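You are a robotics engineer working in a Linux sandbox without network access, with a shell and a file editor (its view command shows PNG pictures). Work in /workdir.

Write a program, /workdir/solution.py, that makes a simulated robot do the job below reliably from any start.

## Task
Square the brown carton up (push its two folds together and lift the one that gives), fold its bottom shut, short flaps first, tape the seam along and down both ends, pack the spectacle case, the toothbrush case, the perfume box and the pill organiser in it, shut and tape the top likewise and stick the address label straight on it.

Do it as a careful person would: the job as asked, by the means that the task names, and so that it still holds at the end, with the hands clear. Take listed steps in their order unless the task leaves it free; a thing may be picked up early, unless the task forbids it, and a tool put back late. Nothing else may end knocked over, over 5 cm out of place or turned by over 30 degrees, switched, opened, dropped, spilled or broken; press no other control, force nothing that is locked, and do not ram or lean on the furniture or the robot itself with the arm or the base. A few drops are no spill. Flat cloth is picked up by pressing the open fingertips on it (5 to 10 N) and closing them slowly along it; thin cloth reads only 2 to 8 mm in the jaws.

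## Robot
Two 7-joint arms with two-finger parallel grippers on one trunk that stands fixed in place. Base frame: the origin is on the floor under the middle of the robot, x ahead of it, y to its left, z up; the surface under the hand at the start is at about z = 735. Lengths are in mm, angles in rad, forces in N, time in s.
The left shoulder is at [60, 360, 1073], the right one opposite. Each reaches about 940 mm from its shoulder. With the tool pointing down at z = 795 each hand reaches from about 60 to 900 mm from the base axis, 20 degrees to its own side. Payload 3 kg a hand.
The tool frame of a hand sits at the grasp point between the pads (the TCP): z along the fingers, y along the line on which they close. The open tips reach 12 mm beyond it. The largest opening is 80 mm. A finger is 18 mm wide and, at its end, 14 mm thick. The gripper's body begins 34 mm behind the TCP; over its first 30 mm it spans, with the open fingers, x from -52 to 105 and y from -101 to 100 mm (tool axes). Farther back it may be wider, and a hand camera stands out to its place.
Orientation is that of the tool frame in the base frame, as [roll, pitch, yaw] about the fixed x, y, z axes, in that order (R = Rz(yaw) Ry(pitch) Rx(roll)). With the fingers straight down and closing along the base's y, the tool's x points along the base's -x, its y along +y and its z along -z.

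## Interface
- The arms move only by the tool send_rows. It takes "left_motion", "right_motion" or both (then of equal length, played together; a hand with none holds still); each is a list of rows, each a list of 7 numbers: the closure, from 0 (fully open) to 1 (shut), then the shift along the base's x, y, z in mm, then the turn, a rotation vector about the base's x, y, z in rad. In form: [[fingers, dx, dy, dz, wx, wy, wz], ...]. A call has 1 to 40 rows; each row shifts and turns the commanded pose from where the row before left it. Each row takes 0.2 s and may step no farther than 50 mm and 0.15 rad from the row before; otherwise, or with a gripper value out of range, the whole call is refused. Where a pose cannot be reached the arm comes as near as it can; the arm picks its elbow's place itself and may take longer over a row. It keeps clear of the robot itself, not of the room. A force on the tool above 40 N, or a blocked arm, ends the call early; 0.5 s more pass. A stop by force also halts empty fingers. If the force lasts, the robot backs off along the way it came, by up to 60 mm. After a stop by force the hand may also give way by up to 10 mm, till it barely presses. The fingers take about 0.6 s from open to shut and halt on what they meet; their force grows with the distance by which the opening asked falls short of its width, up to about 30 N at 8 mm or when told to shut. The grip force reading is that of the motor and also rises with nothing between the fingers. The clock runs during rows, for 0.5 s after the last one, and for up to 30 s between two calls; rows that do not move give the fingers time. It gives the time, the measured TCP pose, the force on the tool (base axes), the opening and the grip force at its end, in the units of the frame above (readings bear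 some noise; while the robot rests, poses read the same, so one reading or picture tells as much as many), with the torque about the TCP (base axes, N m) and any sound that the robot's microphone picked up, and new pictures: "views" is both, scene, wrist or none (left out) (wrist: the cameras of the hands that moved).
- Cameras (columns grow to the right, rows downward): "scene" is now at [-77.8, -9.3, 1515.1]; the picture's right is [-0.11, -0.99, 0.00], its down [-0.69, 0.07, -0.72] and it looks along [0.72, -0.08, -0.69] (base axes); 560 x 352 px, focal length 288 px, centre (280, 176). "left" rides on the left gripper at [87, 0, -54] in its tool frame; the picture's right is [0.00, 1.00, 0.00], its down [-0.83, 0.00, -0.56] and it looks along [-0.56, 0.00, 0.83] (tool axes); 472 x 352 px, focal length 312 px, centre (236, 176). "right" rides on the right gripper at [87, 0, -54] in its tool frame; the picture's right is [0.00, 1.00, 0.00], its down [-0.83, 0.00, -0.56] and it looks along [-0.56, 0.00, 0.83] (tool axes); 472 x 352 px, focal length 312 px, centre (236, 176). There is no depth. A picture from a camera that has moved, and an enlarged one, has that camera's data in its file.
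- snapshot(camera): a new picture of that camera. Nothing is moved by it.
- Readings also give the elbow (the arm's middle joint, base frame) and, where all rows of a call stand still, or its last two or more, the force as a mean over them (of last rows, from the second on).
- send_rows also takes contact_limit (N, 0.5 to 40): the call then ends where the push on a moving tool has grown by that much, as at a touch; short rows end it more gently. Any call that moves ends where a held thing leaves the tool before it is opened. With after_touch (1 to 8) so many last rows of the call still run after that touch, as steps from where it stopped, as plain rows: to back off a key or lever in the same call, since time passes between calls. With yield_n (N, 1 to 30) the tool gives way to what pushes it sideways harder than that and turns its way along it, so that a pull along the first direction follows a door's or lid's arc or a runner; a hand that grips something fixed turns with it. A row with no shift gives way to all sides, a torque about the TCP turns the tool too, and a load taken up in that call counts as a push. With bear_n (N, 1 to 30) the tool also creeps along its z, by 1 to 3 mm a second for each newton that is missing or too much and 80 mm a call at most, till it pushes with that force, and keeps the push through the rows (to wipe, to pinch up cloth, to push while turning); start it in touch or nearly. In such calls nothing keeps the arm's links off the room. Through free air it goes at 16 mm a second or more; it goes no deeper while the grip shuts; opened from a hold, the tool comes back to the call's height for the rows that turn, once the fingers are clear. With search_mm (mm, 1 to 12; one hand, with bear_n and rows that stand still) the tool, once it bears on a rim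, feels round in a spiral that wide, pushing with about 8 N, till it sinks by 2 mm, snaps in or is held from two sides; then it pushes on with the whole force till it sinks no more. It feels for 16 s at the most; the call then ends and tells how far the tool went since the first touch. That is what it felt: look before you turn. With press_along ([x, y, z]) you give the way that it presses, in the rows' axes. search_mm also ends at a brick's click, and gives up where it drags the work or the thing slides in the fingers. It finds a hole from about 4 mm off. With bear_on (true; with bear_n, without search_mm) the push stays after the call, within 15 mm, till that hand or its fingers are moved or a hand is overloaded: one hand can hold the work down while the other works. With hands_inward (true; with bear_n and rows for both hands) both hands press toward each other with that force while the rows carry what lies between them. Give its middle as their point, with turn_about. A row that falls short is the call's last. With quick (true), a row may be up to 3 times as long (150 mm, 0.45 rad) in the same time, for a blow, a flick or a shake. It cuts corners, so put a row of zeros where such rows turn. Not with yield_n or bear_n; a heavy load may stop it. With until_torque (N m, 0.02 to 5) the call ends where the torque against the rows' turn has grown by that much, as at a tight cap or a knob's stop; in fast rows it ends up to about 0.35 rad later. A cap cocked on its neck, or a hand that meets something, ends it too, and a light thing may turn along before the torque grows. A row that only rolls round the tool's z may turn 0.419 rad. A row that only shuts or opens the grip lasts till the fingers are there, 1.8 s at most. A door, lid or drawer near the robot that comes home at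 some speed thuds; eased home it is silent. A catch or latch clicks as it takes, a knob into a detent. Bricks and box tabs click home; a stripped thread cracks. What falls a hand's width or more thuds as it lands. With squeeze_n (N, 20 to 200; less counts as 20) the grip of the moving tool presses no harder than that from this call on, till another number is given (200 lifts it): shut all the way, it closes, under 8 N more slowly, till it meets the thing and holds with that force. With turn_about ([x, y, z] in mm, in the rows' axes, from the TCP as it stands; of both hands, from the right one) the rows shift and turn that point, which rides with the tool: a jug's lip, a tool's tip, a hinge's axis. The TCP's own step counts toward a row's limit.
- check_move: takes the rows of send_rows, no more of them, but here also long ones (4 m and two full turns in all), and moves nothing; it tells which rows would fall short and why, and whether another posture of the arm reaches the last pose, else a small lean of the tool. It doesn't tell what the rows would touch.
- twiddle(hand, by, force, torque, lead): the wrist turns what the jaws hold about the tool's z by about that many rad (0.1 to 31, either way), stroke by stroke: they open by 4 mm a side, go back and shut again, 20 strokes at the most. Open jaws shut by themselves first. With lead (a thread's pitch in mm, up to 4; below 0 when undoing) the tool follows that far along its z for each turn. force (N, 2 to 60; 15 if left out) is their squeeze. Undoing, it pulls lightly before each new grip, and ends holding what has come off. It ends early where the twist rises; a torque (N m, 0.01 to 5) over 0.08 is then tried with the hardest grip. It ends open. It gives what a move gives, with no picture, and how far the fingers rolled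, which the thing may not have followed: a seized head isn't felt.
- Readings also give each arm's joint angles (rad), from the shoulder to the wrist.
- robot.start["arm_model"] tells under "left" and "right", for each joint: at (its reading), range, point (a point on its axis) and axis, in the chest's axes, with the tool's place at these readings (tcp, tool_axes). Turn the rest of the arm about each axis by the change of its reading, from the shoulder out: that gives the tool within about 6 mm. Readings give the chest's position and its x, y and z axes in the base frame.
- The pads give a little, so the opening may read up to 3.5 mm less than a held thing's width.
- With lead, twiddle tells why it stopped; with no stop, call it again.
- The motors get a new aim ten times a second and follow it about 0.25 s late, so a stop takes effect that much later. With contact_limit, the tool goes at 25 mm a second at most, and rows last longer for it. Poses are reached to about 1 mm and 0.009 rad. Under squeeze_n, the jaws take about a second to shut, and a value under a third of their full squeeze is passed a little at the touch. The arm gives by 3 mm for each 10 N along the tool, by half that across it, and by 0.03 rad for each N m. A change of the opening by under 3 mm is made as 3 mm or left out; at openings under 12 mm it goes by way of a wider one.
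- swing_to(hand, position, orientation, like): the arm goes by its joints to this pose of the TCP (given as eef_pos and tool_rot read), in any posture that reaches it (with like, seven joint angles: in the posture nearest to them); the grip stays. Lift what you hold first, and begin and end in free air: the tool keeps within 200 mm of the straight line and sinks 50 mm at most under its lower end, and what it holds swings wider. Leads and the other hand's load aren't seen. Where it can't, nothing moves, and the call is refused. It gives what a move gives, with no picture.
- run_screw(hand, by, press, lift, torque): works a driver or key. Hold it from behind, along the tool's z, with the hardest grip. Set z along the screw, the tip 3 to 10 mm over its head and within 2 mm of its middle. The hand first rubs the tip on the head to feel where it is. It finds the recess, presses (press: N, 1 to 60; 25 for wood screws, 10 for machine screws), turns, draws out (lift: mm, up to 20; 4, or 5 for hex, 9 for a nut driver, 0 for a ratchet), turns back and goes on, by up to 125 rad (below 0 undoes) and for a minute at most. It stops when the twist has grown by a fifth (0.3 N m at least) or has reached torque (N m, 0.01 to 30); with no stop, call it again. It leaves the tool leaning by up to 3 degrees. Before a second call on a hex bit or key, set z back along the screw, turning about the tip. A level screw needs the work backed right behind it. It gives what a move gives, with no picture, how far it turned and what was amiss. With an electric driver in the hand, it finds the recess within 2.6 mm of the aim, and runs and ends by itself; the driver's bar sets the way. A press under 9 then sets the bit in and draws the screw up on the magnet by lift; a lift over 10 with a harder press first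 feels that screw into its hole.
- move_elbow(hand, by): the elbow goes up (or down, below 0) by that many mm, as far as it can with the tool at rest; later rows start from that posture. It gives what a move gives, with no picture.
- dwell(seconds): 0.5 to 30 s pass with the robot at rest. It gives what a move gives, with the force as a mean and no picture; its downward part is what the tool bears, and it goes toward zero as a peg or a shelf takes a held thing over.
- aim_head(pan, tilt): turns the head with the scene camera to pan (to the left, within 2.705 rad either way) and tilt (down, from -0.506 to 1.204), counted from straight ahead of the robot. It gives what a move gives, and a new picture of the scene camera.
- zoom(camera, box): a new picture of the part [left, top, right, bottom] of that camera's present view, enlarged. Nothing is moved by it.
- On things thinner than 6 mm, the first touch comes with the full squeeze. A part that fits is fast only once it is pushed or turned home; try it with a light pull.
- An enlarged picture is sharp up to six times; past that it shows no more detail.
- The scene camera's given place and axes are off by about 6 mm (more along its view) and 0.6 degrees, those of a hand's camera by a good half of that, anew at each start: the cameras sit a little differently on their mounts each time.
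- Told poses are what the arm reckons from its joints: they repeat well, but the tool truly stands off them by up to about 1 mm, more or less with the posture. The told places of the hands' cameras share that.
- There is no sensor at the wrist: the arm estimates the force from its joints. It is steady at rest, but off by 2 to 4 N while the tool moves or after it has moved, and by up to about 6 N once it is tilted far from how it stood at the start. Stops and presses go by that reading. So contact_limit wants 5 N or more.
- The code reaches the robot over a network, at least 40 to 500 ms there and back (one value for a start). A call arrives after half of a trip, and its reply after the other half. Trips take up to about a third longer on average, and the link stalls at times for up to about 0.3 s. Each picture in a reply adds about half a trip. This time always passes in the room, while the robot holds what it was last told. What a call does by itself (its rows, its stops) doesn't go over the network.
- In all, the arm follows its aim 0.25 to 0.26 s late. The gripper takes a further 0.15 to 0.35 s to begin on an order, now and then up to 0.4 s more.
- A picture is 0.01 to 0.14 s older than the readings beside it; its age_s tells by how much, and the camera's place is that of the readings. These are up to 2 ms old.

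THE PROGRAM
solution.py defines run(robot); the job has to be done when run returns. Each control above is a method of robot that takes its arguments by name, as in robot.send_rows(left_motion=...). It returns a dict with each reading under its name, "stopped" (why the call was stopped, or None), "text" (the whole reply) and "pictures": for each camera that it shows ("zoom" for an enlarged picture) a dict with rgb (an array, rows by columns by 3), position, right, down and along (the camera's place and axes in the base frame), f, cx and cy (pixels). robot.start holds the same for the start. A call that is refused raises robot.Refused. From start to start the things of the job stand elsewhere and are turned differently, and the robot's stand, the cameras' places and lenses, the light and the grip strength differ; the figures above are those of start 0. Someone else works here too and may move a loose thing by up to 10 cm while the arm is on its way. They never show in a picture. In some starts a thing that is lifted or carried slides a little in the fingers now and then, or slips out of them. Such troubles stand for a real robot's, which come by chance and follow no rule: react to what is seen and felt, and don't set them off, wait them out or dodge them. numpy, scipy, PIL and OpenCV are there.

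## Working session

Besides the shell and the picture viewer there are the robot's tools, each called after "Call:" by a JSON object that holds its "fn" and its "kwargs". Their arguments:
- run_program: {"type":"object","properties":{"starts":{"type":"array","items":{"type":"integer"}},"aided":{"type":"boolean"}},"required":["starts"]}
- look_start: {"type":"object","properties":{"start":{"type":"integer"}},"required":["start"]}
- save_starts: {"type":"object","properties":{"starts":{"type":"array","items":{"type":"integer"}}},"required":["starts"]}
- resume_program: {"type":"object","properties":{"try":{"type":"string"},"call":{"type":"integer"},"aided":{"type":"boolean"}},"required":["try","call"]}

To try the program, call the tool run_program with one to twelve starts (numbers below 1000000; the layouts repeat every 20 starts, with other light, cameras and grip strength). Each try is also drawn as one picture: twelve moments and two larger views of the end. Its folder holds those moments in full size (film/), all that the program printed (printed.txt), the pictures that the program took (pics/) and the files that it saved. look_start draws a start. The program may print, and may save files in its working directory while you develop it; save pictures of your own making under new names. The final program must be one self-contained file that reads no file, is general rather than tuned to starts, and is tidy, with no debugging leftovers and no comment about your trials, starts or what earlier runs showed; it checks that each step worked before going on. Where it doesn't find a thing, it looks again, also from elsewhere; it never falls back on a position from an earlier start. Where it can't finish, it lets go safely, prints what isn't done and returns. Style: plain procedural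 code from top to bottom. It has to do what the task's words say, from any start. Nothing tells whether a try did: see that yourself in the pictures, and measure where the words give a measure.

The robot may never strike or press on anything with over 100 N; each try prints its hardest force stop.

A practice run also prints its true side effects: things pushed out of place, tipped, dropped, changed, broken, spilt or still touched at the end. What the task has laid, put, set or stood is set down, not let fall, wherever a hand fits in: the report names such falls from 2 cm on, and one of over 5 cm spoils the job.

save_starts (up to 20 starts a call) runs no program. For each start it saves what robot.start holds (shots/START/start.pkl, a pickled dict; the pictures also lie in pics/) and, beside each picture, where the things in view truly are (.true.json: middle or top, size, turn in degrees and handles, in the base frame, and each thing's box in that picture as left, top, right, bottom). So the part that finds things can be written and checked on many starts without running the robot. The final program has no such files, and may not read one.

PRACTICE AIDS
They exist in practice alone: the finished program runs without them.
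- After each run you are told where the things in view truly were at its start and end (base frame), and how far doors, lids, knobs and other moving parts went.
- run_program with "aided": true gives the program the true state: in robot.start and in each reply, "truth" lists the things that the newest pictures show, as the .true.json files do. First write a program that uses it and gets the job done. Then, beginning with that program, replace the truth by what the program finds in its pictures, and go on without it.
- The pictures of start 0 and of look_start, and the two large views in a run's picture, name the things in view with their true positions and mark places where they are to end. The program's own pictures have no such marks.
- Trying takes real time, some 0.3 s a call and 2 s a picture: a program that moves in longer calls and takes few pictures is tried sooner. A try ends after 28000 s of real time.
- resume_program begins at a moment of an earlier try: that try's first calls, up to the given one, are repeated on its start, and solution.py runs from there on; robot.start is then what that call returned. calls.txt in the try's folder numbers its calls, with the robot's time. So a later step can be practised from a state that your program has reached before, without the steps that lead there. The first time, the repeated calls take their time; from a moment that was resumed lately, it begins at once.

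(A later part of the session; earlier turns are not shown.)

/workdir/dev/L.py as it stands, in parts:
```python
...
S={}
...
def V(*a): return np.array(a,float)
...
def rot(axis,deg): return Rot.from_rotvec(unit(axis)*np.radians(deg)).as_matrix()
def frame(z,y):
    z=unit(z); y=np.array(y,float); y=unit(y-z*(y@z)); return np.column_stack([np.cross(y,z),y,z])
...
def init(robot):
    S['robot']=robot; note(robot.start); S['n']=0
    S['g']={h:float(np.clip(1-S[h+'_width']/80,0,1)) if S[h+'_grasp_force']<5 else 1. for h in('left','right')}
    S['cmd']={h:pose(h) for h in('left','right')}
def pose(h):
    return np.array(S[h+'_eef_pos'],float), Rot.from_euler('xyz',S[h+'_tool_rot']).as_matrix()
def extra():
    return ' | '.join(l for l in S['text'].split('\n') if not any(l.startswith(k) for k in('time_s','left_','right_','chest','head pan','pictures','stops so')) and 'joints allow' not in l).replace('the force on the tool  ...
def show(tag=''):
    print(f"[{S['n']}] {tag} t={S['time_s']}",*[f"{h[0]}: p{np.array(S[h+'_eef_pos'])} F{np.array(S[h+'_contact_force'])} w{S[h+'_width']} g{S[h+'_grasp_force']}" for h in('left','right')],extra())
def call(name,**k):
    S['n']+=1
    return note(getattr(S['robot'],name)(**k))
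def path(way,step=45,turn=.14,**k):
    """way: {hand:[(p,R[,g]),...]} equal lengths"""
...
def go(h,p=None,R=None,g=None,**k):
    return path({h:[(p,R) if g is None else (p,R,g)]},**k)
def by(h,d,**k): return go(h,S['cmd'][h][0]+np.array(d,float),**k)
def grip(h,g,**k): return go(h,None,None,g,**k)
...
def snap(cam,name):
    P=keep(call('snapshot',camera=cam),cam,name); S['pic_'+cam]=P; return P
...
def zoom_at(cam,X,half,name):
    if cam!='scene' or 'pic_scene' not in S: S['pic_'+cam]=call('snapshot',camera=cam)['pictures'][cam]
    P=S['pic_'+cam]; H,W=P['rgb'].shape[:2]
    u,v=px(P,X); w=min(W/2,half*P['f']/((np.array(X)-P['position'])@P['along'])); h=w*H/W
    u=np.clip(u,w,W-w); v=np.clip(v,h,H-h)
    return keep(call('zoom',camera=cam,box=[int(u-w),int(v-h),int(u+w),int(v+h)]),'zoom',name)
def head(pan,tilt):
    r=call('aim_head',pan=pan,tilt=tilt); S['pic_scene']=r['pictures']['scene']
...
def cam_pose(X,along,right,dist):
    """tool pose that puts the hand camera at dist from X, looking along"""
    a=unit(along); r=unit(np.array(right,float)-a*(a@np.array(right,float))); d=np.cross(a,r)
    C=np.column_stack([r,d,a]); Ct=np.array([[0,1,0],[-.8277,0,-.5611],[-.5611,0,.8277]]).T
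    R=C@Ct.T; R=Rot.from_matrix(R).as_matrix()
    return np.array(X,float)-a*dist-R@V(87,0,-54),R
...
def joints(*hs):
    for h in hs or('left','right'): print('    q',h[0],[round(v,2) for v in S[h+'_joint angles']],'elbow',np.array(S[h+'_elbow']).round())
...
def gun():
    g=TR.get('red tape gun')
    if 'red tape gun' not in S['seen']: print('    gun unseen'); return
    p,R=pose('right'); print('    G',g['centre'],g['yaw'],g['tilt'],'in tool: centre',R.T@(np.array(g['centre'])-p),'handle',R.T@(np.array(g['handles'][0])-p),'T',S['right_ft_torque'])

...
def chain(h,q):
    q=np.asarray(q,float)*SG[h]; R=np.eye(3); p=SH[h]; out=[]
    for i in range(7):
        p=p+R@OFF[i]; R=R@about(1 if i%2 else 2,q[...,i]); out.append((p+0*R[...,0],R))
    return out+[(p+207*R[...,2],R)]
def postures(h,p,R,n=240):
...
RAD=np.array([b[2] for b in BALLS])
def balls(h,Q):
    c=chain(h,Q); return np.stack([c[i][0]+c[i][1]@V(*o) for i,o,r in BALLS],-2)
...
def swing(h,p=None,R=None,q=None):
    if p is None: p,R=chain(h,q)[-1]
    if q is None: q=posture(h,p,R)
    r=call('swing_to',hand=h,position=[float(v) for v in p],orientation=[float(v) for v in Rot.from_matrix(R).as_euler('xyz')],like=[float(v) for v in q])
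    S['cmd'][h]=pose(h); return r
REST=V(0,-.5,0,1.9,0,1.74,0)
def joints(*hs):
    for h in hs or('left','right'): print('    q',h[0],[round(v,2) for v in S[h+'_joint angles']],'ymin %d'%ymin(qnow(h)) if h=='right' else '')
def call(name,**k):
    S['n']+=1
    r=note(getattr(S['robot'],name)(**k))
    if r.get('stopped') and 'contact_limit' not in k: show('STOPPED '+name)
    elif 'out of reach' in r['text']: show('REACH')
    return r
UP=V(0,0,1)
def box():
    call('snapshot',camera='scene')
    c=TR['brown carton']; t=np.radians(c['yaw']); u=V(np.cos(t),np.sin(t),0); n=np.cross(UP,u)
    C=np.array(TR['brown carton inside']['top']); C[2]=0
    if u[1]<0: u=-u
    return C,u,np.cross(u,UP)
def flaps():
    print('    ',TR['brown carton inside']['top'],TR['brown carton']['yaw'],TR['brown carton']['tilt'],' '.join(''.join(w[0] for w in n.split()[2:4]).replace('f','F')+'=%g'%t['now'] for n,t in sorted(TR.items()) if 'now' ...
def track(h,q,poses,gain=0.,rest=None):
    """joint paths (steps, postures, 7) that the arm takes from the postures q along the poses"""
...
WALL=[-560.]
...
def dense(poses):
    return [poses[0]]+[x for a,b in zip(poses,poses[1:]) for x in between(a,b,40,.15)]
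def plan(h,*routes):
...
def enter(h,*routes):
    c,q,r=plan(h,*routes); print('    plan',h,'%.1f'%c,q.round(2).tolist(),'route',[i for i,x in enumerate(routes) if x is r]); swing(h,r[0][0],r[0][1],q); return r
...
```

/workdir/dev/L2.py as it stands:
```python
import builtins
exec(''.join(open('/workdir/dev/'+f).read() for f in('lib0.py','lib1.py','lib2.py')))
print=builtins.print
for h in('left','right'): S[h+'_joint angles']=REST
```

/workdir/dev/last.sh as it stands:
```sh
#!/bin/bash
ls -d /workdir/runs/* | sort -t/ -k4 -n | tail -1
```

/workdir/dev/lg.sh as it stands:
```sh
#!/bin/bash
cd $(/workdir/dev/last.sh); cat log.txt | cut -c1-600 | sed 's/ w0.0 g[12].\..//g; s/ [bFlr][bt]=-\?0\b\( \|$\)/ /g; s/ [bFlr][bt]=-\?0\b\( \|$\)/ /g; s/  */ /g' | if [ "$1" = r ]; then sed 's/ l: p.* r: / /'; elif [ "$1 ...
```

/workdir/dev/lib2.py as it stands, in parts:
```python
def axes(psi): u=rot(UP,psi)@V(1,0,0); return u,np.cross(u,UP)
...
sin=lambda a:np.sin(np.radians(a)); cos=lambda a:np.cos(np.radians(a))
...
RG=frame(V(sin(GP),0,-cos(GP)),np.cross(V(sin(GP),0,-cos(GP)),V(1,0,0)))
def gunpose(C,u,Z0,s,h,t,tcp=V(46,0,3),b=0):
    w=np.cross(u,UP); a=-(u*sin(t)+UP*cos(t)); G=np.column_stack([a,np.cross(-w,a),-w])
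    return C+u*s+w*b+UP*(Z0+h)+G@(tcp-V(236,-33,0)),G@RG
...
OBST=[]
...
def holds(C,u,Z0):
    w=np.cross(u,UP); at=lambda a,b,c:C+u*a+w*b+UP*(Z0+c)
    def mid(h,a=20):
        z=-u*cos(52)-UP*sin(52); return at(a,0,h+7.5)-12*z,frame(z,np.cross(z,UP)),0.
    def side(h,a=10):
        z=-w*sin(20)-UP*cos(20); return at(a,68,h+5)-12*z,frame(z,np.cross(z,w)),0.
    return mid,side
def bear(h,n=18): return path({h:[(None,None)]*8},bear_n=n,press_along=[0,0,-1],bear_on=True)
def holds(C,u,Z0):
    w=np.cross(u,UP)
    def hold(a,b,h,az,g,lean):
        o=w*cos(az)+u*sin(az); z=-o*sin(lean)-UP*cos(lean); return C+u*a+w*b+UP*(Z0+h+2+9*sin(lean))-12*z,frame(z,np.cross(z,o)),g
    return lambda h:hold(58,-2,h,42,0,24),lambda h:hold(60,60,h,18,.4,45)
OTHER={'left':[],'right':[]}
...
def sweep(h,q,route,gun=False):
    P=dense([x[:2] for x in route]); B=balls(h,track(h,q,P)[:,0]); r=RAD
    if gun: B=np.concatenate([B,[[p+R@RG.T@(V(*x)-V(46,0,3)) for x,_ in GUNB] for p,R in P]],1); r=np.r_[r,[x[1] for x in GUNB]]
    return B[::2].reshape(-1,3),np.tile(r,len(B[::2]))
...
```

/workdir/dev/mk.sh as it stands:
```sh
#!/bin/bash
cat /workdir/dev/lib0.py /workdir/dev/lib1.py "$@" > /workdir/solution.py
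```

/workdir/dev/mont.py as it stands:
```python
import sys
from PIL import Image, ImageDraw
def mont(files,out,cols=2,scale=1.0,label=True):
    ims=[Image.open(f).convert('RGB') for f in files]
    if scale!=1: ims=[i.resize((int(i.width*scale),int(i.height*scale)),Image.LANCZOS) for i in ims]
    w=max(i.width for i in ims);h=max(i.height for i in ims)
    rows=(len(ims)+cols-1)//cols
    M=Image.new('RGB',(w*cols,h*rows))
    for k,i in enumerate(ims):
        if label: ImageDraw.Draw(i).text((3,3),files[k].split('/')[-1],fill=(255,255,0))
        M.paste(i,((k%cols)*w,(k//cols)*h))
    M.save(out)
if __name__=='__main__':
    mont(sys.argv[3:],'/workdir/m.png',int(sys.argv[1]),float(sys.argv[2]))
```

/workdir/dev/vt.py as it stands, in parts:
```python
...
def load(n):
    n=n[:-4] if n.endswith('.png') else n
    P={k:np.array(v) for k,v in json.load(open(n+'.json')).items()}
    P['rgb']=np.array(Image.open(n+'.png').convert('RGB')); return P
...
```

```bash
cd /workdir; cat > /tmp/t5.py <<'E'
exec(open('/workdir/dev/L2.py').read())
import sys
from multiprocessing import Pool
s1=strain
def strain(h,Q):
    E=chain(h,Q)[3][0]
    return s1(h,Q)+10*np.clip(1-(np.hypot(E[...,0],E[...,1])-140)/60,0,None)**2
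def job(x):
    Z0,C,cy,psi=x
    WALL[0]=cy-600; C_=V(*C,0);u,w=axes(psi); OBST[:]=[(C_+UP*(Z0-92),u,V(124,89,95))]; OTHER['left']=[]
    r=[gunpose(C_,u,Z0,*x) for x in[(-150,40,0),(-130,-65,0),(-130,12,0),(-50,12,10),(60,12,40),(120,12,48),(130,0,52),(130,-72,52),(145,-72,42),(150,30,42)]]
    c,q,_=plan('right',r)
    if q is None: return '%s none'%(x,)
    T=track('right',q,dense(r))[:,0]; q3=track('right',q,dense(r[:4]))[-1,0]
    B,rr=sweep('right',q3,r[3:],True); res=[]
    for a in(-70,0,70):
      for lean in(15,30,45):
        for az in(-20,0,20,40):
            o=w*cos(az)+u*sin(az); z=-o*sin(lean)-UP*cos(lean); R=frame(z,np.cross(z,o)); p=C_+u*a+w*68+UP*(Z0+6)-12*z
            Q=postures('left',p,R,90)
            if not len(Q): continue
            d=np.linalg.norm(balls('left',Q)[:,:,None]-B,axis=-1)-RAD[:,None]-rr
            dd=d[:,:11].min((1,2)); dh=d[:,11:].min((1,2)); s=strain('left',Q); k=np.minimum(np.minimum(dd,dh+30),60)-s*5; i=k.argmax(); res.append((round(k[i]),round(dd[i]),round(dh[i]),a,lean,az))
    return '%s %5.1f q1 %.1f..%.1f q4 %.1f q5 %.1f..%.1f q6 %.1f..%.1f | left %s'%(x,c,T[0,0],T[-1,0],T[:,3].min(),T[:,4].min(),T[:,4].max(),T[:,5].min(),T[:,5].max(),max(res) if res else None)
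J=[(Z0,C,cy,psi) for Z0 in(921.5,839.5) for C,cy in[((640,-70),61),((700,-70),61),((670,-130),0),((640,-200),-147),((700,-200),-147)] for psi in(100,110,120,130)]
with Pool(8) as p:
    for l in p.map(job,J): print(l)
E
nproc; OMP_NUM_THREADS=1 python3 /tmp/t5.py; python3 - <<'E'
import json,glob
for i in range(20):
    T=json.load(open(glob.glob('/workdir/shots/%d/**/*scene*.true.json'%i,recursive=True)[0])); T=T['things'] if isinstance(T,dict) else T
    d={t['name']:t for t in T}; c=d['brown carton']['centre']
    print(i,c[:2],d['brown carton']['yaw'],*['%s(%d,%d,%d)'%(n.split()[0][:4],d[n]['centre'][0]-c[0],d[n]['centre'][1]-c[1],d[n]['yaw']) for n in('spectacle case','perfume box','label feeder','toothbrush case','pill organiser','red tape gun') if n in d])
E
```

```text
2
(921.5, (640, -70), 61, 100)  27.5 q1 1.5..1.8 q4 1.6 q5 -1.1..-0.7 q6 -0.8..0.7 | left (-17, -17, -27, 70, 30, 40)
(921.5, (640, -70), 61, 110)  42.8 q1 1.6..1.5 q4 1.0 q5 1.8..2.3 q6 -0.9..0.4 | left (7, 21, -23, 70, 45, 40)
(921.5, (640, -70), 61, 120)  46.3 q1 1.5..2.2 q4 2.0 q5 1.2..2.2 q6 -0.1..0.8 | left (43, 45, 37, 70, 45, 0)
(921.5, (640, -70), 61, 130)  33.6 q1 1.3..2.2 q4 1.9 q5 1.8..2.6 q6 -0.2..0.9 | left (60, 76, 37, 70, 45, 0)
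(921.5, (700, -70), 61, 100)  15.0 q1 0.9..1.6 q4 1.5 q5 -1.0..-0.5 q6 -0.6..0.6 | left (-49, -49, -31, 70, 15, 40)
(921.5, (700, -70), 61, 110)  41.6 q1 -0.4..0.3 q4 1.6 q5 -2.5..-1.8 q6 -0.3..1.2 | left (-4, 0, -23, 70, 45, 40)
(921.5, (700, -70), 61, 120)  14.4 q1 -0.1..-0.1 q4 1.4 q5 -2.2..-1.1 q6 -0.5..1.1 | left (15, 21, 7, 70, 45, 20)
(921.5, (700, -70), 61, 130)  52.4 q1 -0.8..0.9 q4 1.8 q5 -0.2..1.2 q6 -1.0..0.1 | left (37, 59, 7, 70, 45, 20)
(921.5, (670, -130), 0, 100)  23.3 q1 -1.2..0.0 q4 1.7 q5 -2.6..-1.8 q6 -0.1..1.4 | left (-36, -36, -31, 70, 15, 40)
(921.5, (670, -130), 0, 110)  27.9 q1 -0.9..-0.1 q4 1.7 q5 -2.6..-1.9 q6 -0.3..1.3 | left (7, 13, -23, 70, 45, 40)
(921.5, (670, -130), 0, 120)  21.1 q1 -0.7..-0.4 q4 1.4 q5 -2.6..-1.9 q6 -0.4..1.1 | left (37, 45, 7, 70, 45, 20)
(921.5, (670, -130), 0, 130)  37.2 q1 1.1..2.3 q4 1.8 q5 1.8..2.8 q6 0.0..1.0 | left (60, 74, 37, 70, 45, 0)
(921.5, (640, -200), -147, 100)   1.6 q1 1.5..1.6 q4 2.0 q5 -2.5..-1.5 q6 -0.1..0.8 | left (-43, -36, -31, 70, 15, 40)
(921.5, (640, -200), -147, 110)   2.5 q1 1.9..1.6 q4 1.8 q5 -2.5..-1.7 q6 -0.3..0.8 | left (7, 15, -23, 70, 45, 40)
(921.5, (640, -200), -147, 120)   3.4 q1 -1.4..-1.1 q4 2.0 q5 -2.3..-1.4 q6 0.2..1.1 | left (37, 60, 7, 70, 45, 20)
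(921.5, (640, -200), -147, 130)   2.6 q1 1.8..1.9 q4 1.9 q5 -2.5..-1.2 q6 0.2..1.0 | left (60, 76, 37, 70, 45, 0)
(921.5, (700, -200), -147, 100)   1.5 q1 -1.1..-0.2 q4 1.8 q5 -2.4..-1.9 q6 -0.2..1.4 | left None
(921.5, (700, -200), -147, 110)   1.6 q1 -1.3..-0.5 q4 1.9 q5 -2.2..-1.5 q6 0.1..1.2 | left None
(921.5, (700, -200), -147, 120)   1.8 q1 -1.3..-0.9 q4 1.8 q5 -2.3..-1.2 q6 0.0..1.1 | left (7, 25, -23, 70, 45, 40)
(921.5, (700, -200), -147, 130)   2.3 q1 2.0..2.1 q4 1.7 q5 -2.6..-1.1 q6 0.2..1.0 | left (37, 63, 7, 70, 45, 20)
(839.5, (640, -70), 61, 100)  66.6 q1 1.1..1.9 q4 1.6 q5 -0.4..0.2 q6 -0.8..0.5 | left (2, 2, -27, 70, 30, 40)
(839.5, (640, -70), 61, 110)  39.4 q1 1.5..1.6 q4 0.9 q5 2.2..2.6 q6 -0.8..0.6 | left (7, 21, -23, 70, 45, 40)
(839.5, (640, -70), 61, 120)  44.5 q1 -0.1..1.5 q4 1.7 q5 -1.1..1.5 q6 -0.8..-0.6 | left (38, 38, 37, 70, 45, 0)
(839.5, (640, -70), 61, 130)  47.3 q1 1.3..2.2 q4 1.9 q5 2.1..2.8 q6 -0.1..1.0 | left (60, 76, 37, 70, 45, 0)
(839.5, (700, -70), 61, 100)  26.0 q1 0.9..1.7 q4 1.4 q5 -0.7..-0.2 q6 -0.8..0.5 | left (-23, -23, -31, 70, 15, 40)
(839.5, (700, -70), 61, 110)  62.6 q1 0.4..1.9 q4 1.7 q5 -1.0..0.3 q6 -0.7..0.2 | left (-12, -12, -27, 70, 30, 40)
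(839.5, (700, -70), 61, 120)  36.3 q1 -0.7..1.2 q4 1.5 q5 -0.6..1.5 q6 -0.9..-0.2 | left (7, 22, -23, 70, 45, 40)
(839.5, (700, -70), 61, 130)  26.1 q1 -0.3..-0.2 q4 1.0 q5 -2.6..-2.2 q6 -0.5..1.1 | left (37, 62, 7, 70, 45, 20)
(839.5, (670, -130), 0, 100)  54.8 q1 -1.2..0.1 q4 1.7 q5 -2.7..-2.0 q6 0.1..1.5 | left (-32, -32, -31, 70, 15, 40)
(839.5, (670, -130), 0, 110)  30.5 q1 -0.0..1.5 q4 1.4 q5 -1.0..1.8 q6 -0.8..-0.6 | left (6, 9, -23, 70, 45, 40)
(839.5, (670, -130), 0, 120)  46.8 q1 -0.8..-0.2 q4 1.6 q5 -2.8..-2.1 q6 -0.3..1.3 | left (37, 38, 7, 70, 45, 20)
(839.5, (670, -130), 0, 130)  19.2 q1 -0.6..-0.6 q4 1.3 q5 -2.6..-2.3 q6 -0.5..1.2 | left (60, 62, 37, 70, 45, 0)
(839.5, (640, -200), -147, 100)   4.2 q1 -1.6..-0.2 q4 2.0 q5 -2.7..-2.0 q6 0.2..1.5 | left (-33, -32, -31, 70, 15, 40)
(839.5, (640, -200), -147, 110)   2.3 q1 -1.4..-0.4 q4 2.0 q5 -2.6..-2.1 q6 -0.0..1.4 | left (7, 18, -23, 70, 45, 40)
(839.5, (640, -200), -147, 120)   2.6 q1 -1.1..-0.7 q4 1.7 q5 -2.6..-2.2 q6 -0.3..1.3 | left (37, 53, 7, 70, 45, 20)
(839.5, (640, -200), -147, 130)   7.0 q1 -1.3..-0.9 q4 2.0 q5 -2.8..-1.3 q6 0.1..1.4 | left (60, 76, 37, 70, 45, 0)
(839.5, (700, -200), -147, 100)   2.1 q1 -1.4..-0.2 q4 1.8 q5 -2.6..-2.1 q6 0.3..1.5 | left None
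(839.5, (700, -200), -147, 110)   1.7 q1 -1.0..-0.4 q4 1.7 q5 -2.5..-2.2 q6 -0.2..1.3 | left None
(839.5, (700, -200), -147, 120)   2.5 q1 -1.2..-0.7 q4 1.8 q5 -2.6..-1.4 q6 0.1..1.3 | left (7, 22, -23, 70, 45, 40)
(839.5, (700, -200), -147, 130)  10.4 q1 -1.1..-0.9 q4 1.7 q5 -2.8..-1.2 q6 0.2..1.3 | left (37, 62, 7, 70, 45, 20)
0 [703.0, -30.0] -99.0 spec(-87,245,-89) perf(3,328,-166) labe(171,195,-89) toot(-34,-394,-88) pill(-97,-400,81)
1 [689.0, 52.0] -82.0 spec(-51,240,-79) perf(56,226,81) labe(208,262,-108) toot(17,-385,-93) pill(-69,-391,113) red(141,-446,-89)
2 [698.0, 14.0] -77.0 spec(-20,248,-82) perf(99,269,127) labe(226,236,-89) toot(96,-393,-77) pill(8,-419,109)
3 [737.0, 53.0] -90.0 spec(-115,260,-88) perf(-14,168,-14) labe(126,260,-90) toot(-45,-425,-92) pill(-120,-410,-93)
4 [705.0, 61.0] -91.0 spec(-95,296,-79) perf(18,227,-150) toot(-13,-433,-92) pill(-77,-480,-95)
5 [659.0, 58.0] -89.0 spec(-33,299,-88) perf(60,245,-91) toot(27,-470,80) pill(-54,-357,-81)Traceback (most recent call last):
  File "<stdin>", line 4, in <module>
KeyError: 'brown carton'
```

```bash
cd /workdir; cat > dev/e29.py <<'E'
def run(robot):
    init(robot); WALL[0]=-600; S['g']['left']=0
    C,u,v=box(); w=v; bear('left'); tcp=V(45.7,0,.8)
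    gp=lambda s,h,t:gunpose(C,u,921.5,s,h,t,tcp); mid,side=holds(C,u,921.5)
    def to(*W,quiet=False,**k):
        path({'right':[gp(*x) for x in W]},**{'step':8,'turn':.06,**k})
        p,R=pose('right'); X=p+R@RG.T@(V(236,-33,0)-tcp)-C; F=np.array(S['right_contact_force'])
        if not quiet or 'heard' in S['text']: print(W[-1],'roller %.1f %.0f F %.1f %.1f T %.2f'%(X@u,X[2]-921.5,F@u,F[2],S['right_ft_torque']@np.cross(u,UP)),'w',S['right_width'],extra())
        return 'snap' in S['text']
    to((-160,-60,0),step=20,turn=.12); to((-146,-60,0)); to((-129,-60,0),step=3); to((-129,-30,0)); to((-129,-5,0)); to((-129,7,0),(-124,11,0),(-110,11,0))
    to((-60,11,0))
    by('left',[0,0,35],step=15); path({'left':[side(35),side(3)]},step=25); bear('left')
    to((120,11,0),step=15); joints('right')
    for s in range(135,200,15):
        if to((s,11,0)): break
    else:
        for t in range(-10,-70,-8):
            if to((s,11,t)): break
    joints('right'); p=pose('right')[0]; by('right',u*30+UP*20);  by('right',UP*60); by('left',UP*60+w*40); swing('left',q=REST)
    path({'right':[gp(0,90,-10),gp(-150,90,-10)]},step=30); head(0,.72); zoom_at('scene',C+u*100+UP*900,160,'a2')
    P=cam_pose(C+u*123+UP*890,-u-UP*.6-w*.4,np.cross(-u,UP),260); swing('left',*P); snap('left','a1'); call('dwell',seconds=10); snap('left','a3')
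E
dev/mk.sh dev/lib2.py dev/e29.py
```

```text
(no output)
```

Call:
{"fn": "resume_program", "kwargs": {"try": "039_start14", "call": 102, "aided": true}}

```text
start 14: the program ran to its end; ended at 317 s after 37 calls; force stops 2, the hardest at 50 N; side effects: lp gun is still touched; picture: runs/045_start14/film.png
truly, at the start (base frame, mm): brown carton middle [713.0, -28.0, 737.0], turned -93.0 degrees; spectacle case middle [615.0, 276.0, 752.0], turned 95.0 degrees; brown carton inside top [668.0, -26.0, 823.0], turned -93.0 degrees; toothbrush case middle [673.0, -465.0, 748.0], turned -82.0 degrees; perfume box middle [703.0, 228.0, 753.0], turned -72.0 degrees; pill organiser middle [591.0, -396.0, 746.0], turned 77.0 degrees; address label middle [814.0, 200.0, 810.0], turned -93.0 degrees; brown carton back bottom flap middle [611.0, -193.0, 747.0], turned to 0.0 degrees (shut 90.0, open 0.0); brown carton back wall middle [705.0, -197.0, 747.0], turned to 178.0 degrees (shut 90.0, open 0.0); label feeder middle [840.0, 199.0, 772.0], turned -93.0 degrees; brown carton left bottom flap middle [625.0, 12.0, 744.0], turned to 0.0 degrees (shut 90.0, open 0.0); brown carton front bottom flap middle [619.0, -23.0, 737.0], turned to 0.0 degrees (shut 90.0, open 0.0); brown carton left wall middle [714.0, 7.0, 744.0], turned to 2.0 degrees (shut 90.0, open 0.0); brown carton back top flap middle [798.0, -202.0, 747.0], turned to 0.0 degrees (shut 90.0, open 0.0); brown carton left top flap middle [804.0, 3.0, 744.0], turned to 0.0 degrees (shut 90.0, open 0.0); brown carton front top flap middle [806.0, -32.0, 737.0], turned to 0.0 degrees (shut 90.0, open 0.0)
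truly, at the end (base frame, mm): brown carton middle [593.0, -104.0, 871.0], turned -55.0 degrees; spectacle case middle [615.0, 276.0, 752.0], turned 95.0 degrees; brown carton inside top [664.0, -54.0, 916.0], turned -55.0 degrees; toothbrush case middle [673.0, -465.0, 748.0], turned -82.0 degrees; perfume box middle [703.0, 228.0, 753.0], turned -72.0 degrees; pill organiser middle [591.0, -396.0, 746.0], turned 77.0 degrees; address label middle [814.0, 200.0, 810.0], turned -93.0 degrees; red tape gun middle [789.0, -241.0, 1156.0], turned 148.0 degrees; brown carton left wall middle [594.0, 46.0, 871.0], turned to 89.9 degrees (shut 90.0, open 0.0); brown carton left bottom flap middle [619.0, 11.0, 918.0], turned to 90.0 degrees (shut 90.0, open 0.0); brown carton left top flap middle [595.0, 45.0, 782.0], turned to 1.3 degrees (shut 90.0, open 0.0); brown carton back bottom flap middle [700.0, -29.0, 922.0], turned to 90.3 degrees (shut 90.0, open 0.0); brown carton back wall middle [735.0, -4.0, 871.0], turned to 90.1 degrees (shut 90.0, open 0.0); brown carton front bottom flap middle [628.0, -79.0, 922.0], turned to 90.3 degrees (shut 90.0, open 0.0); brown carton back top flap middle [734.0, -4.0, 778.0], turned to 1.6 degrees (shut 90.0, open 0.0); label feeder middle [840.0, 199.0, 772.0], turned -93.0 degrees
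truly, parts that move: brown carton back bottom flap turns from 90 (shut) to 0 (open) degrees: 0 at the start, 0 to 90.3 on the way, 90.3 at the end; brown carton back wall turns from 90 (shut) to 0 (open) degrees: 178 at the start, 90.1 to 178 on the way, 90.1 at the end; brown carton left bottom flap turns from 90 (shut) to 0 (open) degrees: 0 at the start, 0 to 90 on the way, 90 at the end; brown carton front bottom flap turns from 90 (shut) to 0 (open) degrees: 0 at the start, 0 to 90.3 on the way, 90.3 at the end; brown carton left wall turns from 90 (shut) to 0 (open) degrees: 2 at the start, 2 to 89.9 on the way, 89.9 at the end; brown carton back top flap turns from 90 (shut) to 0 (open) degrees: 0 at the start, 0 to 1.6 on the way, 1.6 at the end; brown carton left top flap turns from 90 (shut) to 0 (open) degrees: 0 at the start, 0 to 1.3 on the way, 1.3 at the end; brown carton front top flap turns from 90 (shut) to 0 (open) degrees: 0 at the start, 0 to 0.4 on the way, 0.4 at the end
```

```bash
cd /workdir; dev/lg.sh; d=$(dev/last.sh); rm -f m.png; python3 dev/mont.py 3 .9 $d/a?.png
```

```text
(-160, -60, 0) roller -159.8 -60 F -0.2 -1.4 T -0.12 w 22.1 
(-146, -60, 0) roller -146.2 -59 F -0.5 -1.7 T -0.04 w 22.1 
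(-129, -60, 0) roller -136.0 -60 F -3.8 -3.1 T -0.86 w 22.1 
(-129, -30, 0) roller -135.9 -31 F -2.8 -5.9 T -0.88 w 22.1 heard: rip
(-129, -5, 0) roller -135.8 -5 F -2.0 -5.0 T -0.78 w 22.1 heard: rip
(-110, 11, 0) roller -109.2 14 F -1.0 5.0 T -0.02 w 22.1 heard: rip
(-60, 11, 0) roller -59.7 14 F -1.6 6.1 T -0.02 w 22.1 heard: rip, rip
(120, 11, 0) roller 124.1 12 F 3.3 -1.3 T 0.24 w 22.1 heard: rip, rip
 q r [1.86, 0.41, -1.24, 1.98, 2.1, 0.18, -1.74] ymin -340
(135, 11, 0) roller 134.4 11 F -0.2 -2.0 T -0.18 w 22.1 
(150, 11, 0) roller 150.6 11 F -1.6 -2.8 T 0.01 w 22.1 
(165, 11, 0) roller 164.8 11 F -1.3 -2.4 T -0.07 w 22.1 
(180, 11, 0) roller 179.8 11 F 0.4 -2.6 T -0.14 w 22.1 
(195, 11, 0) roller 194.5 11 F -0.1 -4.9 T -0.01 w 22.1 
(195, 11, -10) roller 194.0 11 F 3.1 -3.3 T -0.31 w 22.1 
(195, 11, -18) roller 194.0 11 F 1.0 -1.4 T -0.35 w 22.1 
(195, 11, -26) roller 194.6 11 F -0.8 -3.1 T -0.25 w 22.1 
(195, 11, -34) roller 194.8 11 F 1.0 -4.0 T -0.27 w 22.1 
(195, 11, -42) roller 195.8 19 F 0.9 9.0 T -0.11 w 21.8 
(195, 11, -50) roller 191.1 35 F -8.1 37.5 T 0.65 w 22.4 
[25] STOPPED send_rows t=288.4 l: p[683. 36.4 938.7] F[-1. 0.6 3. ] w47.9 g0.1 r: p[ 656.9 -44.8 1040.3] F[-2.9 -2.6 4.8] w21.8 g31.3 stopped in row 4 (right hand): the force on the tool passed its limit at 46 N (the readings are from after the stop); the commanded pose is now the measured one
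(195, 11, -58) roller 188.5 43 F -0.5 4.8 T 0.06 w 21.8 stopped in row 4 (right hand): the force on the tool passed its limit at 46 N (the readings are from after the stop); the commanded pose is now the measured one
[26] STOPPED send_rows t=289.9 l: p[683.1 37.7 939.1] F[-0.8 0.7 2.7] w48.2 g0.1 r: p[ 664.5 -52.5 1034. ] F[-5. -2.7 0.3] w21.8 g31.9 stopped in row 5 (right hand): the force on the tool passed its limit at 50 N (the readings are from after the stop); the commanded pose is now the measured one
(195, 11, -66) roller 183.7 52 F 0.7 0.3 T -0.23 w 21.8 stopped in row 5 (right hand): the force on the tool passed its limit at 50 N (the readings are from after the stop); the commanded pose is now the measured one
 q r [1.27, 0.44, -0.99, 2.13, 2.3, 1.07, -1.22] ymin -334
```

View /workdir/m.png

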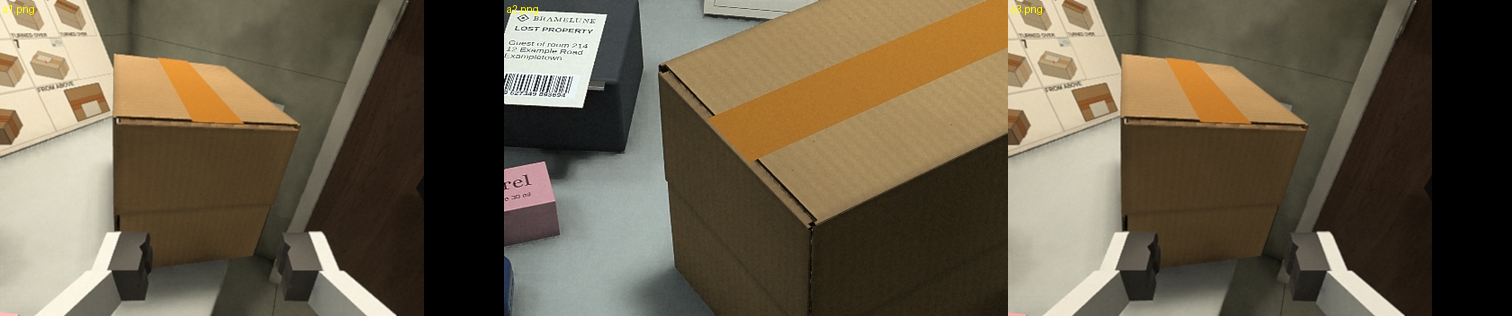

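```bash
cd /workdir; cat > dev/e30.py <<'E'
def run(robot):
    init(robot); WALL[0]=61-600
    swing('left',q=REST+V(.7,0,0,0,0,0,0)); swing('right',q=REST); LOG=[]
    for Z0,C,psi in[(921.5,(680,-77),125),(921.5,(720,-77),132),(839.5,(680,-150),125),(839.5,(720,-150),125),(839.5,(680,-150),135),(839.5,(720,-150),135),(839.5,(680,-200),130)]:
        C=V(*C,0); u,w=axes(psi); print(Z0,C,psi); WALL[0]=min(-539,C[1]-390)
        if C[1]<-170: continue
        W=[(-150,70,0),(-130,-55,0),(-130,12,0),(-50,12,0),(60,12,15),(120,12,40),(130,0,50),(130,-55,50),(145,-55,44),(150,20,44),(110,45,25),(0,50,0),(-130,70,0)]
        r=[gunpose(C,u,Z0,*x) for x in W]; P=dense(r[:9]); Q=postures('right',*P[0],n=120); Q=Q[(Q[:,0]>0)&(Q[:,1]>0)&(Q[:,4]>1)]
        T=track('right',Q,P); c=strain('right',T).max(0)+(T[...,1]**2).mean(0); q=Q[c.argmin()]; print('plan %.1f'%c.min(),T[[0,-1],c.argmin()].round(2).tolist())
        try: swing('right',*r[0],q)
        except robot.Refused as e: print(e); continue
        for i in range(1,len(r)):
            t=S['time_s']; go('right',*r[i],step=15,turn=.08); LOG.append([*S['right_joint angles'],*pose('right')[0],*Rot.from_matrix(pose('right')[1]).as_rotvec()])
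            if i in(1,3,5,7,8,9,10,12): print('   ',W[i],np.array(S['right_joint angles']).round(2).tolist(),'E',np.array(S['right_elbow']).round())
    np.save('q.npy',LOG)
E
dev/mk.sh dev/lib2.py dev/e30.py
```

```text
(no output)
```

Call:
{"fn": "run_program", "kwargs": {"starts": [4]}}

```text
start 4: the program ran to its end; ended at 183 s after 80 calls; force stops 0; side effects: none; picture: runs/046_start4/film.png
truly, at the start (base frame, mm): brown carton middle [705.0, 61.0, 737.0], turned -91.0 degrees; spectacle case middle [610.0, 357.0, 752.0], turned -79.0 degrees; brown carton inside top [660.0, 62.0, 823.0], turned -91.0 degrees; toothbrush case middle [692.0, -372.0, 748.0], turned -92.0 degrees; perfume box middle [723.0, 288.0, 753.0], turned -150.0 degrees; pill organiser middle [628.0, -419.0, 746.0], turned -95.0 degrees; address label middle [882.0, 314.0, 810.0], turned -84.0 degrees; brown carton back bottom flap middle [607.0, -107.0, 747.0], turned to 0.0 degrees (shut 90.0, open 0.0); brown carton back wall middle [701.0, -109.0, 747.0], turned to 178.0 degrees (shut 90.0, open 0.0); brown carton left bottom flap middle [616.0, 98.0, 744.0], turned to 0.0 degrees (shut 90.0, open 0.0); brown carton front bottom flap middle [611.0, 63.0, 737.0], turned to 0.0 degrees (shut 90.0, open 0.0); brown carton back top flap middle [795.0, -111.0, 747.0], turned to 0.0 degrees (shut 90.0, open 0.0); brown carton left wall middle [706.0, 96.0, 744.0], turned to 2.0 degrees (shut 90.0, open 0.0); brown carton left top flap middle [796.0, 94.0, 744.0], turned to 0.0 degrees (shut 90.0, open 0.0); brown carton front top flap middle [799.0, 59.0, 737.0], turned to 0.0 degrees (shut 90.0, open 0.0)
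truly, at the end (base frame, mm): brown carton middle [705.0, 61.0, 737.0], turned -91.0 degrees; spectacle case middle [610.0, 357.0, 752.0], turned -79.0 degrees; brown carton inside top [660.0, 62.0, 823.0], turned -91.0 degrees; perfume box middle [723.0, 288.0, 753.0], turned -150.0 degrees; address label middle [882.0, 314.0, 810.0], turned -84.0 degrees; brown carton back top flap middle [795.0, -111.0, 747.0], turned to 0.0 degrees (shut 90.0, open 0.0); brown carton back wall middle [701.0, -109.0, 747.0], turned to 178.0 degrees (shut 90.0, open 0.0); leaflet middle [1057.0, -65.0, 868.0], turned -90.0 degrees; pack of tie-on tags middle [1052.0, -382.0, 752.0], turned -87.0 degrees; brown carton back bottom flap middle [607.0, -107.0, 747.0], turned to 0.0 degrees (shut 90.0, open 0.0)
truly, parts that move: brown carton back bottom flap turns from 90 (shut) to 0 (open) degrees: 0 at the start, 0 to 0 on the way, 0 at the end; brown carton back wall turns from 90 (shut) to 0 (open) degrees: 178 at the start, 178 to 178 on the way, 178 at the end; brown carton left bottom flap turns from 90 (shut) to 0 (open) degrees: 0 at the start, 0 to 0 on the way, 0 at the end; brown carton front bottom flap turns from 90 (shut) to 0 (open) degrees: 0 at the start, 0 to 0 on the way, 0 at the end; brown carton back top flap turns from 90 (shut) to 0 (open) degrees: 0 at the start, 0 to 0 on the way, 0 at the end; brown carton left wall turns from 90 (shut) to 0 (open) degrees: 2 at the start, 2 to 2 on the way, 2 at the end; brown carton left top flap turns from 90 (shut) to 0 (open) degrees: 0 at the start, 0 to 0 on the way, 0 at the end; brown carton front top flap turns from 90 (shut) to 0 (open) degrees: 0 at the start, 0 to 0 on the way, 0 at the end
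```

```bash
cd /workdir; dev/lg.sh r | cut -c1-260
```

```text
921.5 [680. -77. 0.] 125
plan 0.8 [[1.28, 0.69, -1.45, 1.8, 1.86, 0.91, -1.52], [2.1, 1.28, -1.3, 1.91, 1.95, -0.0, -1.41]]
 (-130, -55, 0) [1.22, 0.72, -1.23, 1.91, 2.09, 0.83, -1.79] E [ 212. -173. 1293.]
 (-50, 12, 0) [1.54, 0.6, -1.41, 1.98, 1.96, 0.68, -1.65] E [ 148. -173. 1326.]
 (120, 12, 40) [2.06, 0.96, -1.3, 1.92, 1.94, -0.07, -1.64] E [ 4. -83. 1238.]
 (130, -55, 50) [2.06, 1.27, -1.24, 1.84, 2.11, -0.11, -1.66] E [ -15. -50. 1141.]
 (145, -55, 44) [2.05, 1.18, -1.24, 1.86, 2.09, -0.09, -1.64] E [ -11. -56. 1169.]
 (150, 20, 44) [1.94, 0.78, -1.04, 1.81, 1.85, -0.35, -1.76] E [ 36. -99. 1268.]
 (110, 45, 25) [1.74, 0.3, -0.93, 2.1, 1.08, -0.32, -1.12] E [ 100. -209. 1360.]
[14] STOPPED send_rows t=33.8 p[ 694.2 -103.4 1162.4] F[0.1 0.2 1.7] w79.9 g0.2 the right forearm leant on something, up to 52 N | stopped in row 13 (right hand): the arm was blocked; the commanded pose is now the measured one
[15] STOPPED send_rows t=35.6 p[ 694.8 -90.9 1163.6] F[-1.1 -1.3 1.3] w79.9 g0.1 the right forearm leant on something, up to 22 N | stopped in row 2 (right hand): the arm was blocked; the commanded pose is now the measured one
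 (-130, 70, 0) [-0.76, 0.4, 1.09, 1.98, -1.28, -0.11, 0.81] E [ 226. -418. 1348.]
921.5 [720. -77. 0.] 132
plan 1.6 [[1.02, 0.87, -1.37, 1.53, 1.94, 1.11, -1.47], [2.11, 1.36, -1.41, 1.95, 2.39, 0.22, -1.84]]
 (-130, -55, 0) [1.02, 0.87, -1.18, 1.68, 2.08, 1.0, -1.72] E [ 262. -175. 1251.]
 (-50, 12, 0) [1.31, 0.73, -1.32, 1.81, 1.97, 0.89, -1.63] E [ 195. -163. 1296.]
 (120, 12, 40) [2.07, 1.07, -1.46, 1.96, 2.24, 0.22, -1.93] E [ -4. -73. 1216.]
 (130, -55, 50) [2.1, 1.41, -1.4, 1.92, 2.47, 0.17, -1.95] E [ -29. -48. 1109.]
 (145, -55, 44) [2.1, 1.31, -1.39, 1.94, 2.44, 0.18, -1.94] E [ -25. -52. 1142.]
 (150, 20, 44) [2.11, 1.08, -1.41, 1.92, 2.19, 0.09, -1.91] E [ -17. -75. 1212.]
 (110, 45, 25) [2.04, 1.0, -1.61, 2.02, 2.06, 0.49, -1.65] E [ 15. -86. 1245.]
 (-130, 70, 0) [1.08, 0.82, -1.36, 1.58, 1.91, 1.08, -1.48] E [ 246. -183. 1275.]
839.5 [ 680. -150. 0.] 125
plan 5.5 [[1.15, 0.9, -1.47, 1.9, 2.09, 1.15, -1.68], [2.15, 1.49, -1.31, 2.03, 2.61, 0.15, -1.87]]
 (-130, -55, 0) [1.09, 0.94, -1.25, 1.97, 2.28, 1.09, -1.89] E [ 254. -156. 1238.]
 (-50, 12, 0) [1.41, 0.82, -1.42, 2.1, 2.21, 0.96, -1.81] E [ 178. -137. 1281.]
 (120, 12, 40) [2.13, 1.26, -1.42, 2.11, 2.51, 0.21, -1.96] E [ -32. -58. 1156.]
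 (130, -55, 50) [2.15, 1.56, -1.3, 1.99, 2.65, 0.09, -1.92] E [ -46. -52. 1054.]
 (145, -55, 44) [2.15, 1.48, -1.31, 2.03, 2.63, 0.14, -1.9] E [ -46. -51. 1081.]
 (150, 20, 44) [2.16, 1.27, -1.38, 2.05, 2.45, 0.09, -1.93] E [ -44. -61. 1152.]
 (110, 45, 25) [2.08, 0.95, -1.52, 2.18, 2.36, 0.34, -1.94] E [ 4. -94. 1253.]
 (-130, 70, 0) [1.18, 0.69, -1.37, 1.93, 1.99, 0.98, -1.75] E [ 216. -192. 1306.]
839.5 [ 720. -150. 0.] 125
plan 6.2 [[1.02, 0.94, -1.39, 1.74, 2.1, 1.13, -1.62], [2.03, 1.49, -1.32, 1.94, 2.64, 0.17, -1.92]]
 (-130, -55, 0) [0.98, 0.99, -1.19, 1.81, 2.27, 1.06, -1.84] E [ 280. -170. 1221.]
 (-50, 12, 0) [1.26, 0.84, -1.32, 1.95, 2.18, 0.94, -1.77] E [ 212. -147. 1269.]
 (120, 12, 40) [2.0, 1.25, -1.4, 2.02, 2.53, 0.23, -2.01] E [ 6. -50. 1159.]
 (130, -55, 50) [2.02, 1.55, -1.31, 1.9, 2.69, 0.11, -2.0] E [ -7. -41. 1058.]
 (145, -55, 44) [2.02, 1.46, -1.31, 1.93, 2.66, 0.16, -1.98] E [ -6. -41. 1088.]
 (150, 20, 44) [2.05, 1.28, -1.37, 1.97, 2.43, 0.13, -1.92] E [ -9. -50. 1148.]
 (110, 45, 25) [1.95, 0.99, -1.48, 2.08, 2.34, 0.39, -1.9] E [ 38. -80. 1240.]
 (-130, 70, 0) [1.04, 0.8, -1.3, 1.78, 2.01, 1.02, -1.67] E [ 250. -191. 1278.]
839.5 [ 680. -150. 0.] 135
plan 17.1 [[1.03, 1.01, -1.47, 1.76, 2.13, 1.37, -1.68], [2.32, 1.54, -1.36, 2.29, 2.82, 0.43, -2.06]]
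 (-130, -55, 0) [1.01, 1.03, -1.26, 1.86, 2.26, 1.28, -1.88] E [ 278. -161. 1213.]
 (-50, 12, 0) [1.32, 0.89, -1.43, 2.04, 2.17, 1.19, -1.83] E [ 201. -134. 1262.]
 (120, 12, 40) [2.27, 1.31, -1.51, 2.34, 2.63, 0.5, -2.12] E [ -74. -72. 1149.]
[62] REACH t=143.6 p[498.1 28.1 936.4] F[-0.9 -0.6 3.1] w79.9 g0.2 right hand out of reach, approached as far as the arm can: row 4 (row 4: the arm would meet the robot's body; short by 4.0 mm and 0.0 rad)
 (130, -55, 50) [2.33, 1.61, -1.34, 2.26, 2.87, 0.37, -2.13] E [ -98. -76. 1041.]
 (145, -55, 44) [2.32, 1.52, -1.37, 2.29, 2.81, 0.42, -2.09] E [ -95. -73. 1073.]
 (150, 20, 44) [2.35, 1.36, -1.5, 2.31, 2.6, 0.4, -2.07] E [ -99. -81. 1132.]
 (110, 45, 25) [2.18, 1.06, -1.66, 2.35, 2.37, 0.66, -1.97] E [ -29. -90. 1234.]
 (-130, 70, 0) [1.08, 0.83, -1.38, 1.8, 2.0, 1.23, -1.73] E [ 247. -184. 1274.]
839.5 [ 720. -150. 0.] 135
plan 17.8 [[0.9, 1.04, -1.39, 1.58, 2.14, 1.33, -1.62], [2.19, 1.5, -1.37, 2.21, 2.84, 0.45, -2.16]]
 (-130, -55, 0) [0.89, 1.07, -1.19, 1.68, 2.24, 1.23, -1.83] E [ 303. -182. 1199.]
 (-50, 12, 0) [1.18, 0.9, -1.34, 1.89, 2.14, 1.16, -1.8] E [ 232. -150. 1254.]
 (120, 12, 40) [2.13, 1.24, -1.49, 2.25, 2.65, 0.51, -2.22] E [ -31. -61. 1169.]
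 (130, -55, 50) [2.22, 1.68, -1.35, 2.19, 2.86, 0.42, -2.08] E [ -64. -62. 1022.]
 (145, -55, 44) [2.19, 1.52, -1.37, 2.21, 2.82, 0.46, -2.12] E [ -58. -55. 1071.]
 (150, 20, 44) [2.22, 1.38, -1.48, 2.24, 2.61, 0.44, -2.09] E [ -64. -63. 1127.]
 (110, 45, 25) [2.04, 1.07, -1.61, 2.26, 2.38, 0.7, -1.98] E [ 10. -77. 1227.]
 (-130, 70, 0) [0.95, 0.94, -1.34, 1.64, 2.07, 1.25, -1.66] E [ 280. -190. 1244.]
839.5 [ 680. -200. 0.] 130
```

```bash
cd /workdir; cat > dev/e31.py <<'E'
def run(robot):
    init(robot); WALL[0]=-600; S['g']['left']=0
    C,u,v=box(); w=v; bear('left'); tcp=V(45.7,0,.8)
    gp=lambda s,h,t:gunpose(C,u,921.5,s,h,t,tcp); mid,side=holds(C,u,921.5)
    def to(*W,quiet=False,**k):
        path({'right':[gp(*x) for x in W]},**{'step':8,'turn':.06,**k})
        p,R=pose('right'); X=p+R@RG.T@(V(236,-33,0)-tcp)-C; F=np.array(S['right_contact_force'])
        if not quiet or 'heard' in S['text']: print(W[-1],'roller %.1f %.0f F %.1f %.1f T %.2f'%(X@u,X[2]-921.5,F@u,F[2],S['right_ft_torque']@np.cross(u,UP)),'w',S['right_width'],'g',S['right_grasp_force'],extra())
        return 'snap' in S['text']
    to((-160,70,0),step=20,turn=.12,squeeze_n=20); r=[gp(*x) for x in[(-160,70,0),(-130,-55,0),(-130,12,0),(-50,12,0),(60,12,15),(120,12,40),(130,0,50),(130,-55,50)]]
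    q0=V(1.35,.75,-1.5,1.8,1.86,.91,-1.52); swing('right',*r[0],q0); joints('right')
    to((-150,-55,0),step=20); to((-140,-55,0)); to((-132,-55,0),step=3); to((-129,-55,0),step=3); to((-126,-55,0),step=3); to((-126,-30,0)); to((-126,-5,0)); to((-127,7,0),(-122,11,0),(-110,11,0))
    to((-60,11,0))
    by('left',[0,0,35],step=15); path({'left':[side(35),side(3)]},step=25); bear('left')
    to((60,11,15),(115,11,38),step=12); to((123,11,44),(128,7,50),(127,0,50)); to((126,-20,50)); to((126,-40,50)); to((126,-60,50))
    for t in(47,44,41,38,35):
        if to((131,-60,t)): break
    to((155,-50,44),(155,40,48),step=20,views='scene'); gun(); joints('right')
    by('left',UP*60+w*40); swing('left',q=REST+V(.7,0,0,0,0,0,0))
    G=rot(UP,-87); P=V(809,-446,764)+G@tcp; R=G@RG; OBST.append((C+UP*830,u,V(124,89,95)))
    swing('right',*gp(-160,110,0),q0); enter('right',[(P+UP*300,R),(P,R)])
    go('right',P+UP*12,R,step=25); go('right',P-UP*6,R,contact_limit=6,step=2); show('down'); grip('right',.4); by('right',UP*150)
    P=cam_pose(C+u*123+UP*890,-u-UP*.6,np.cross(-u,UP),220); swing('left',*P); snap('left','a1')
    P=cam_pose(C-u*123+UP*890,u-UP*1.0,-w,210); swing('right',*P); snap('right','a2'); head(0,.72); zoom_at('scene',C+UP*900,200,'a3'); flaps()
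E
dev/mk.sh dev/lib2.py dev/e31.py
```

```text
(no output)
```

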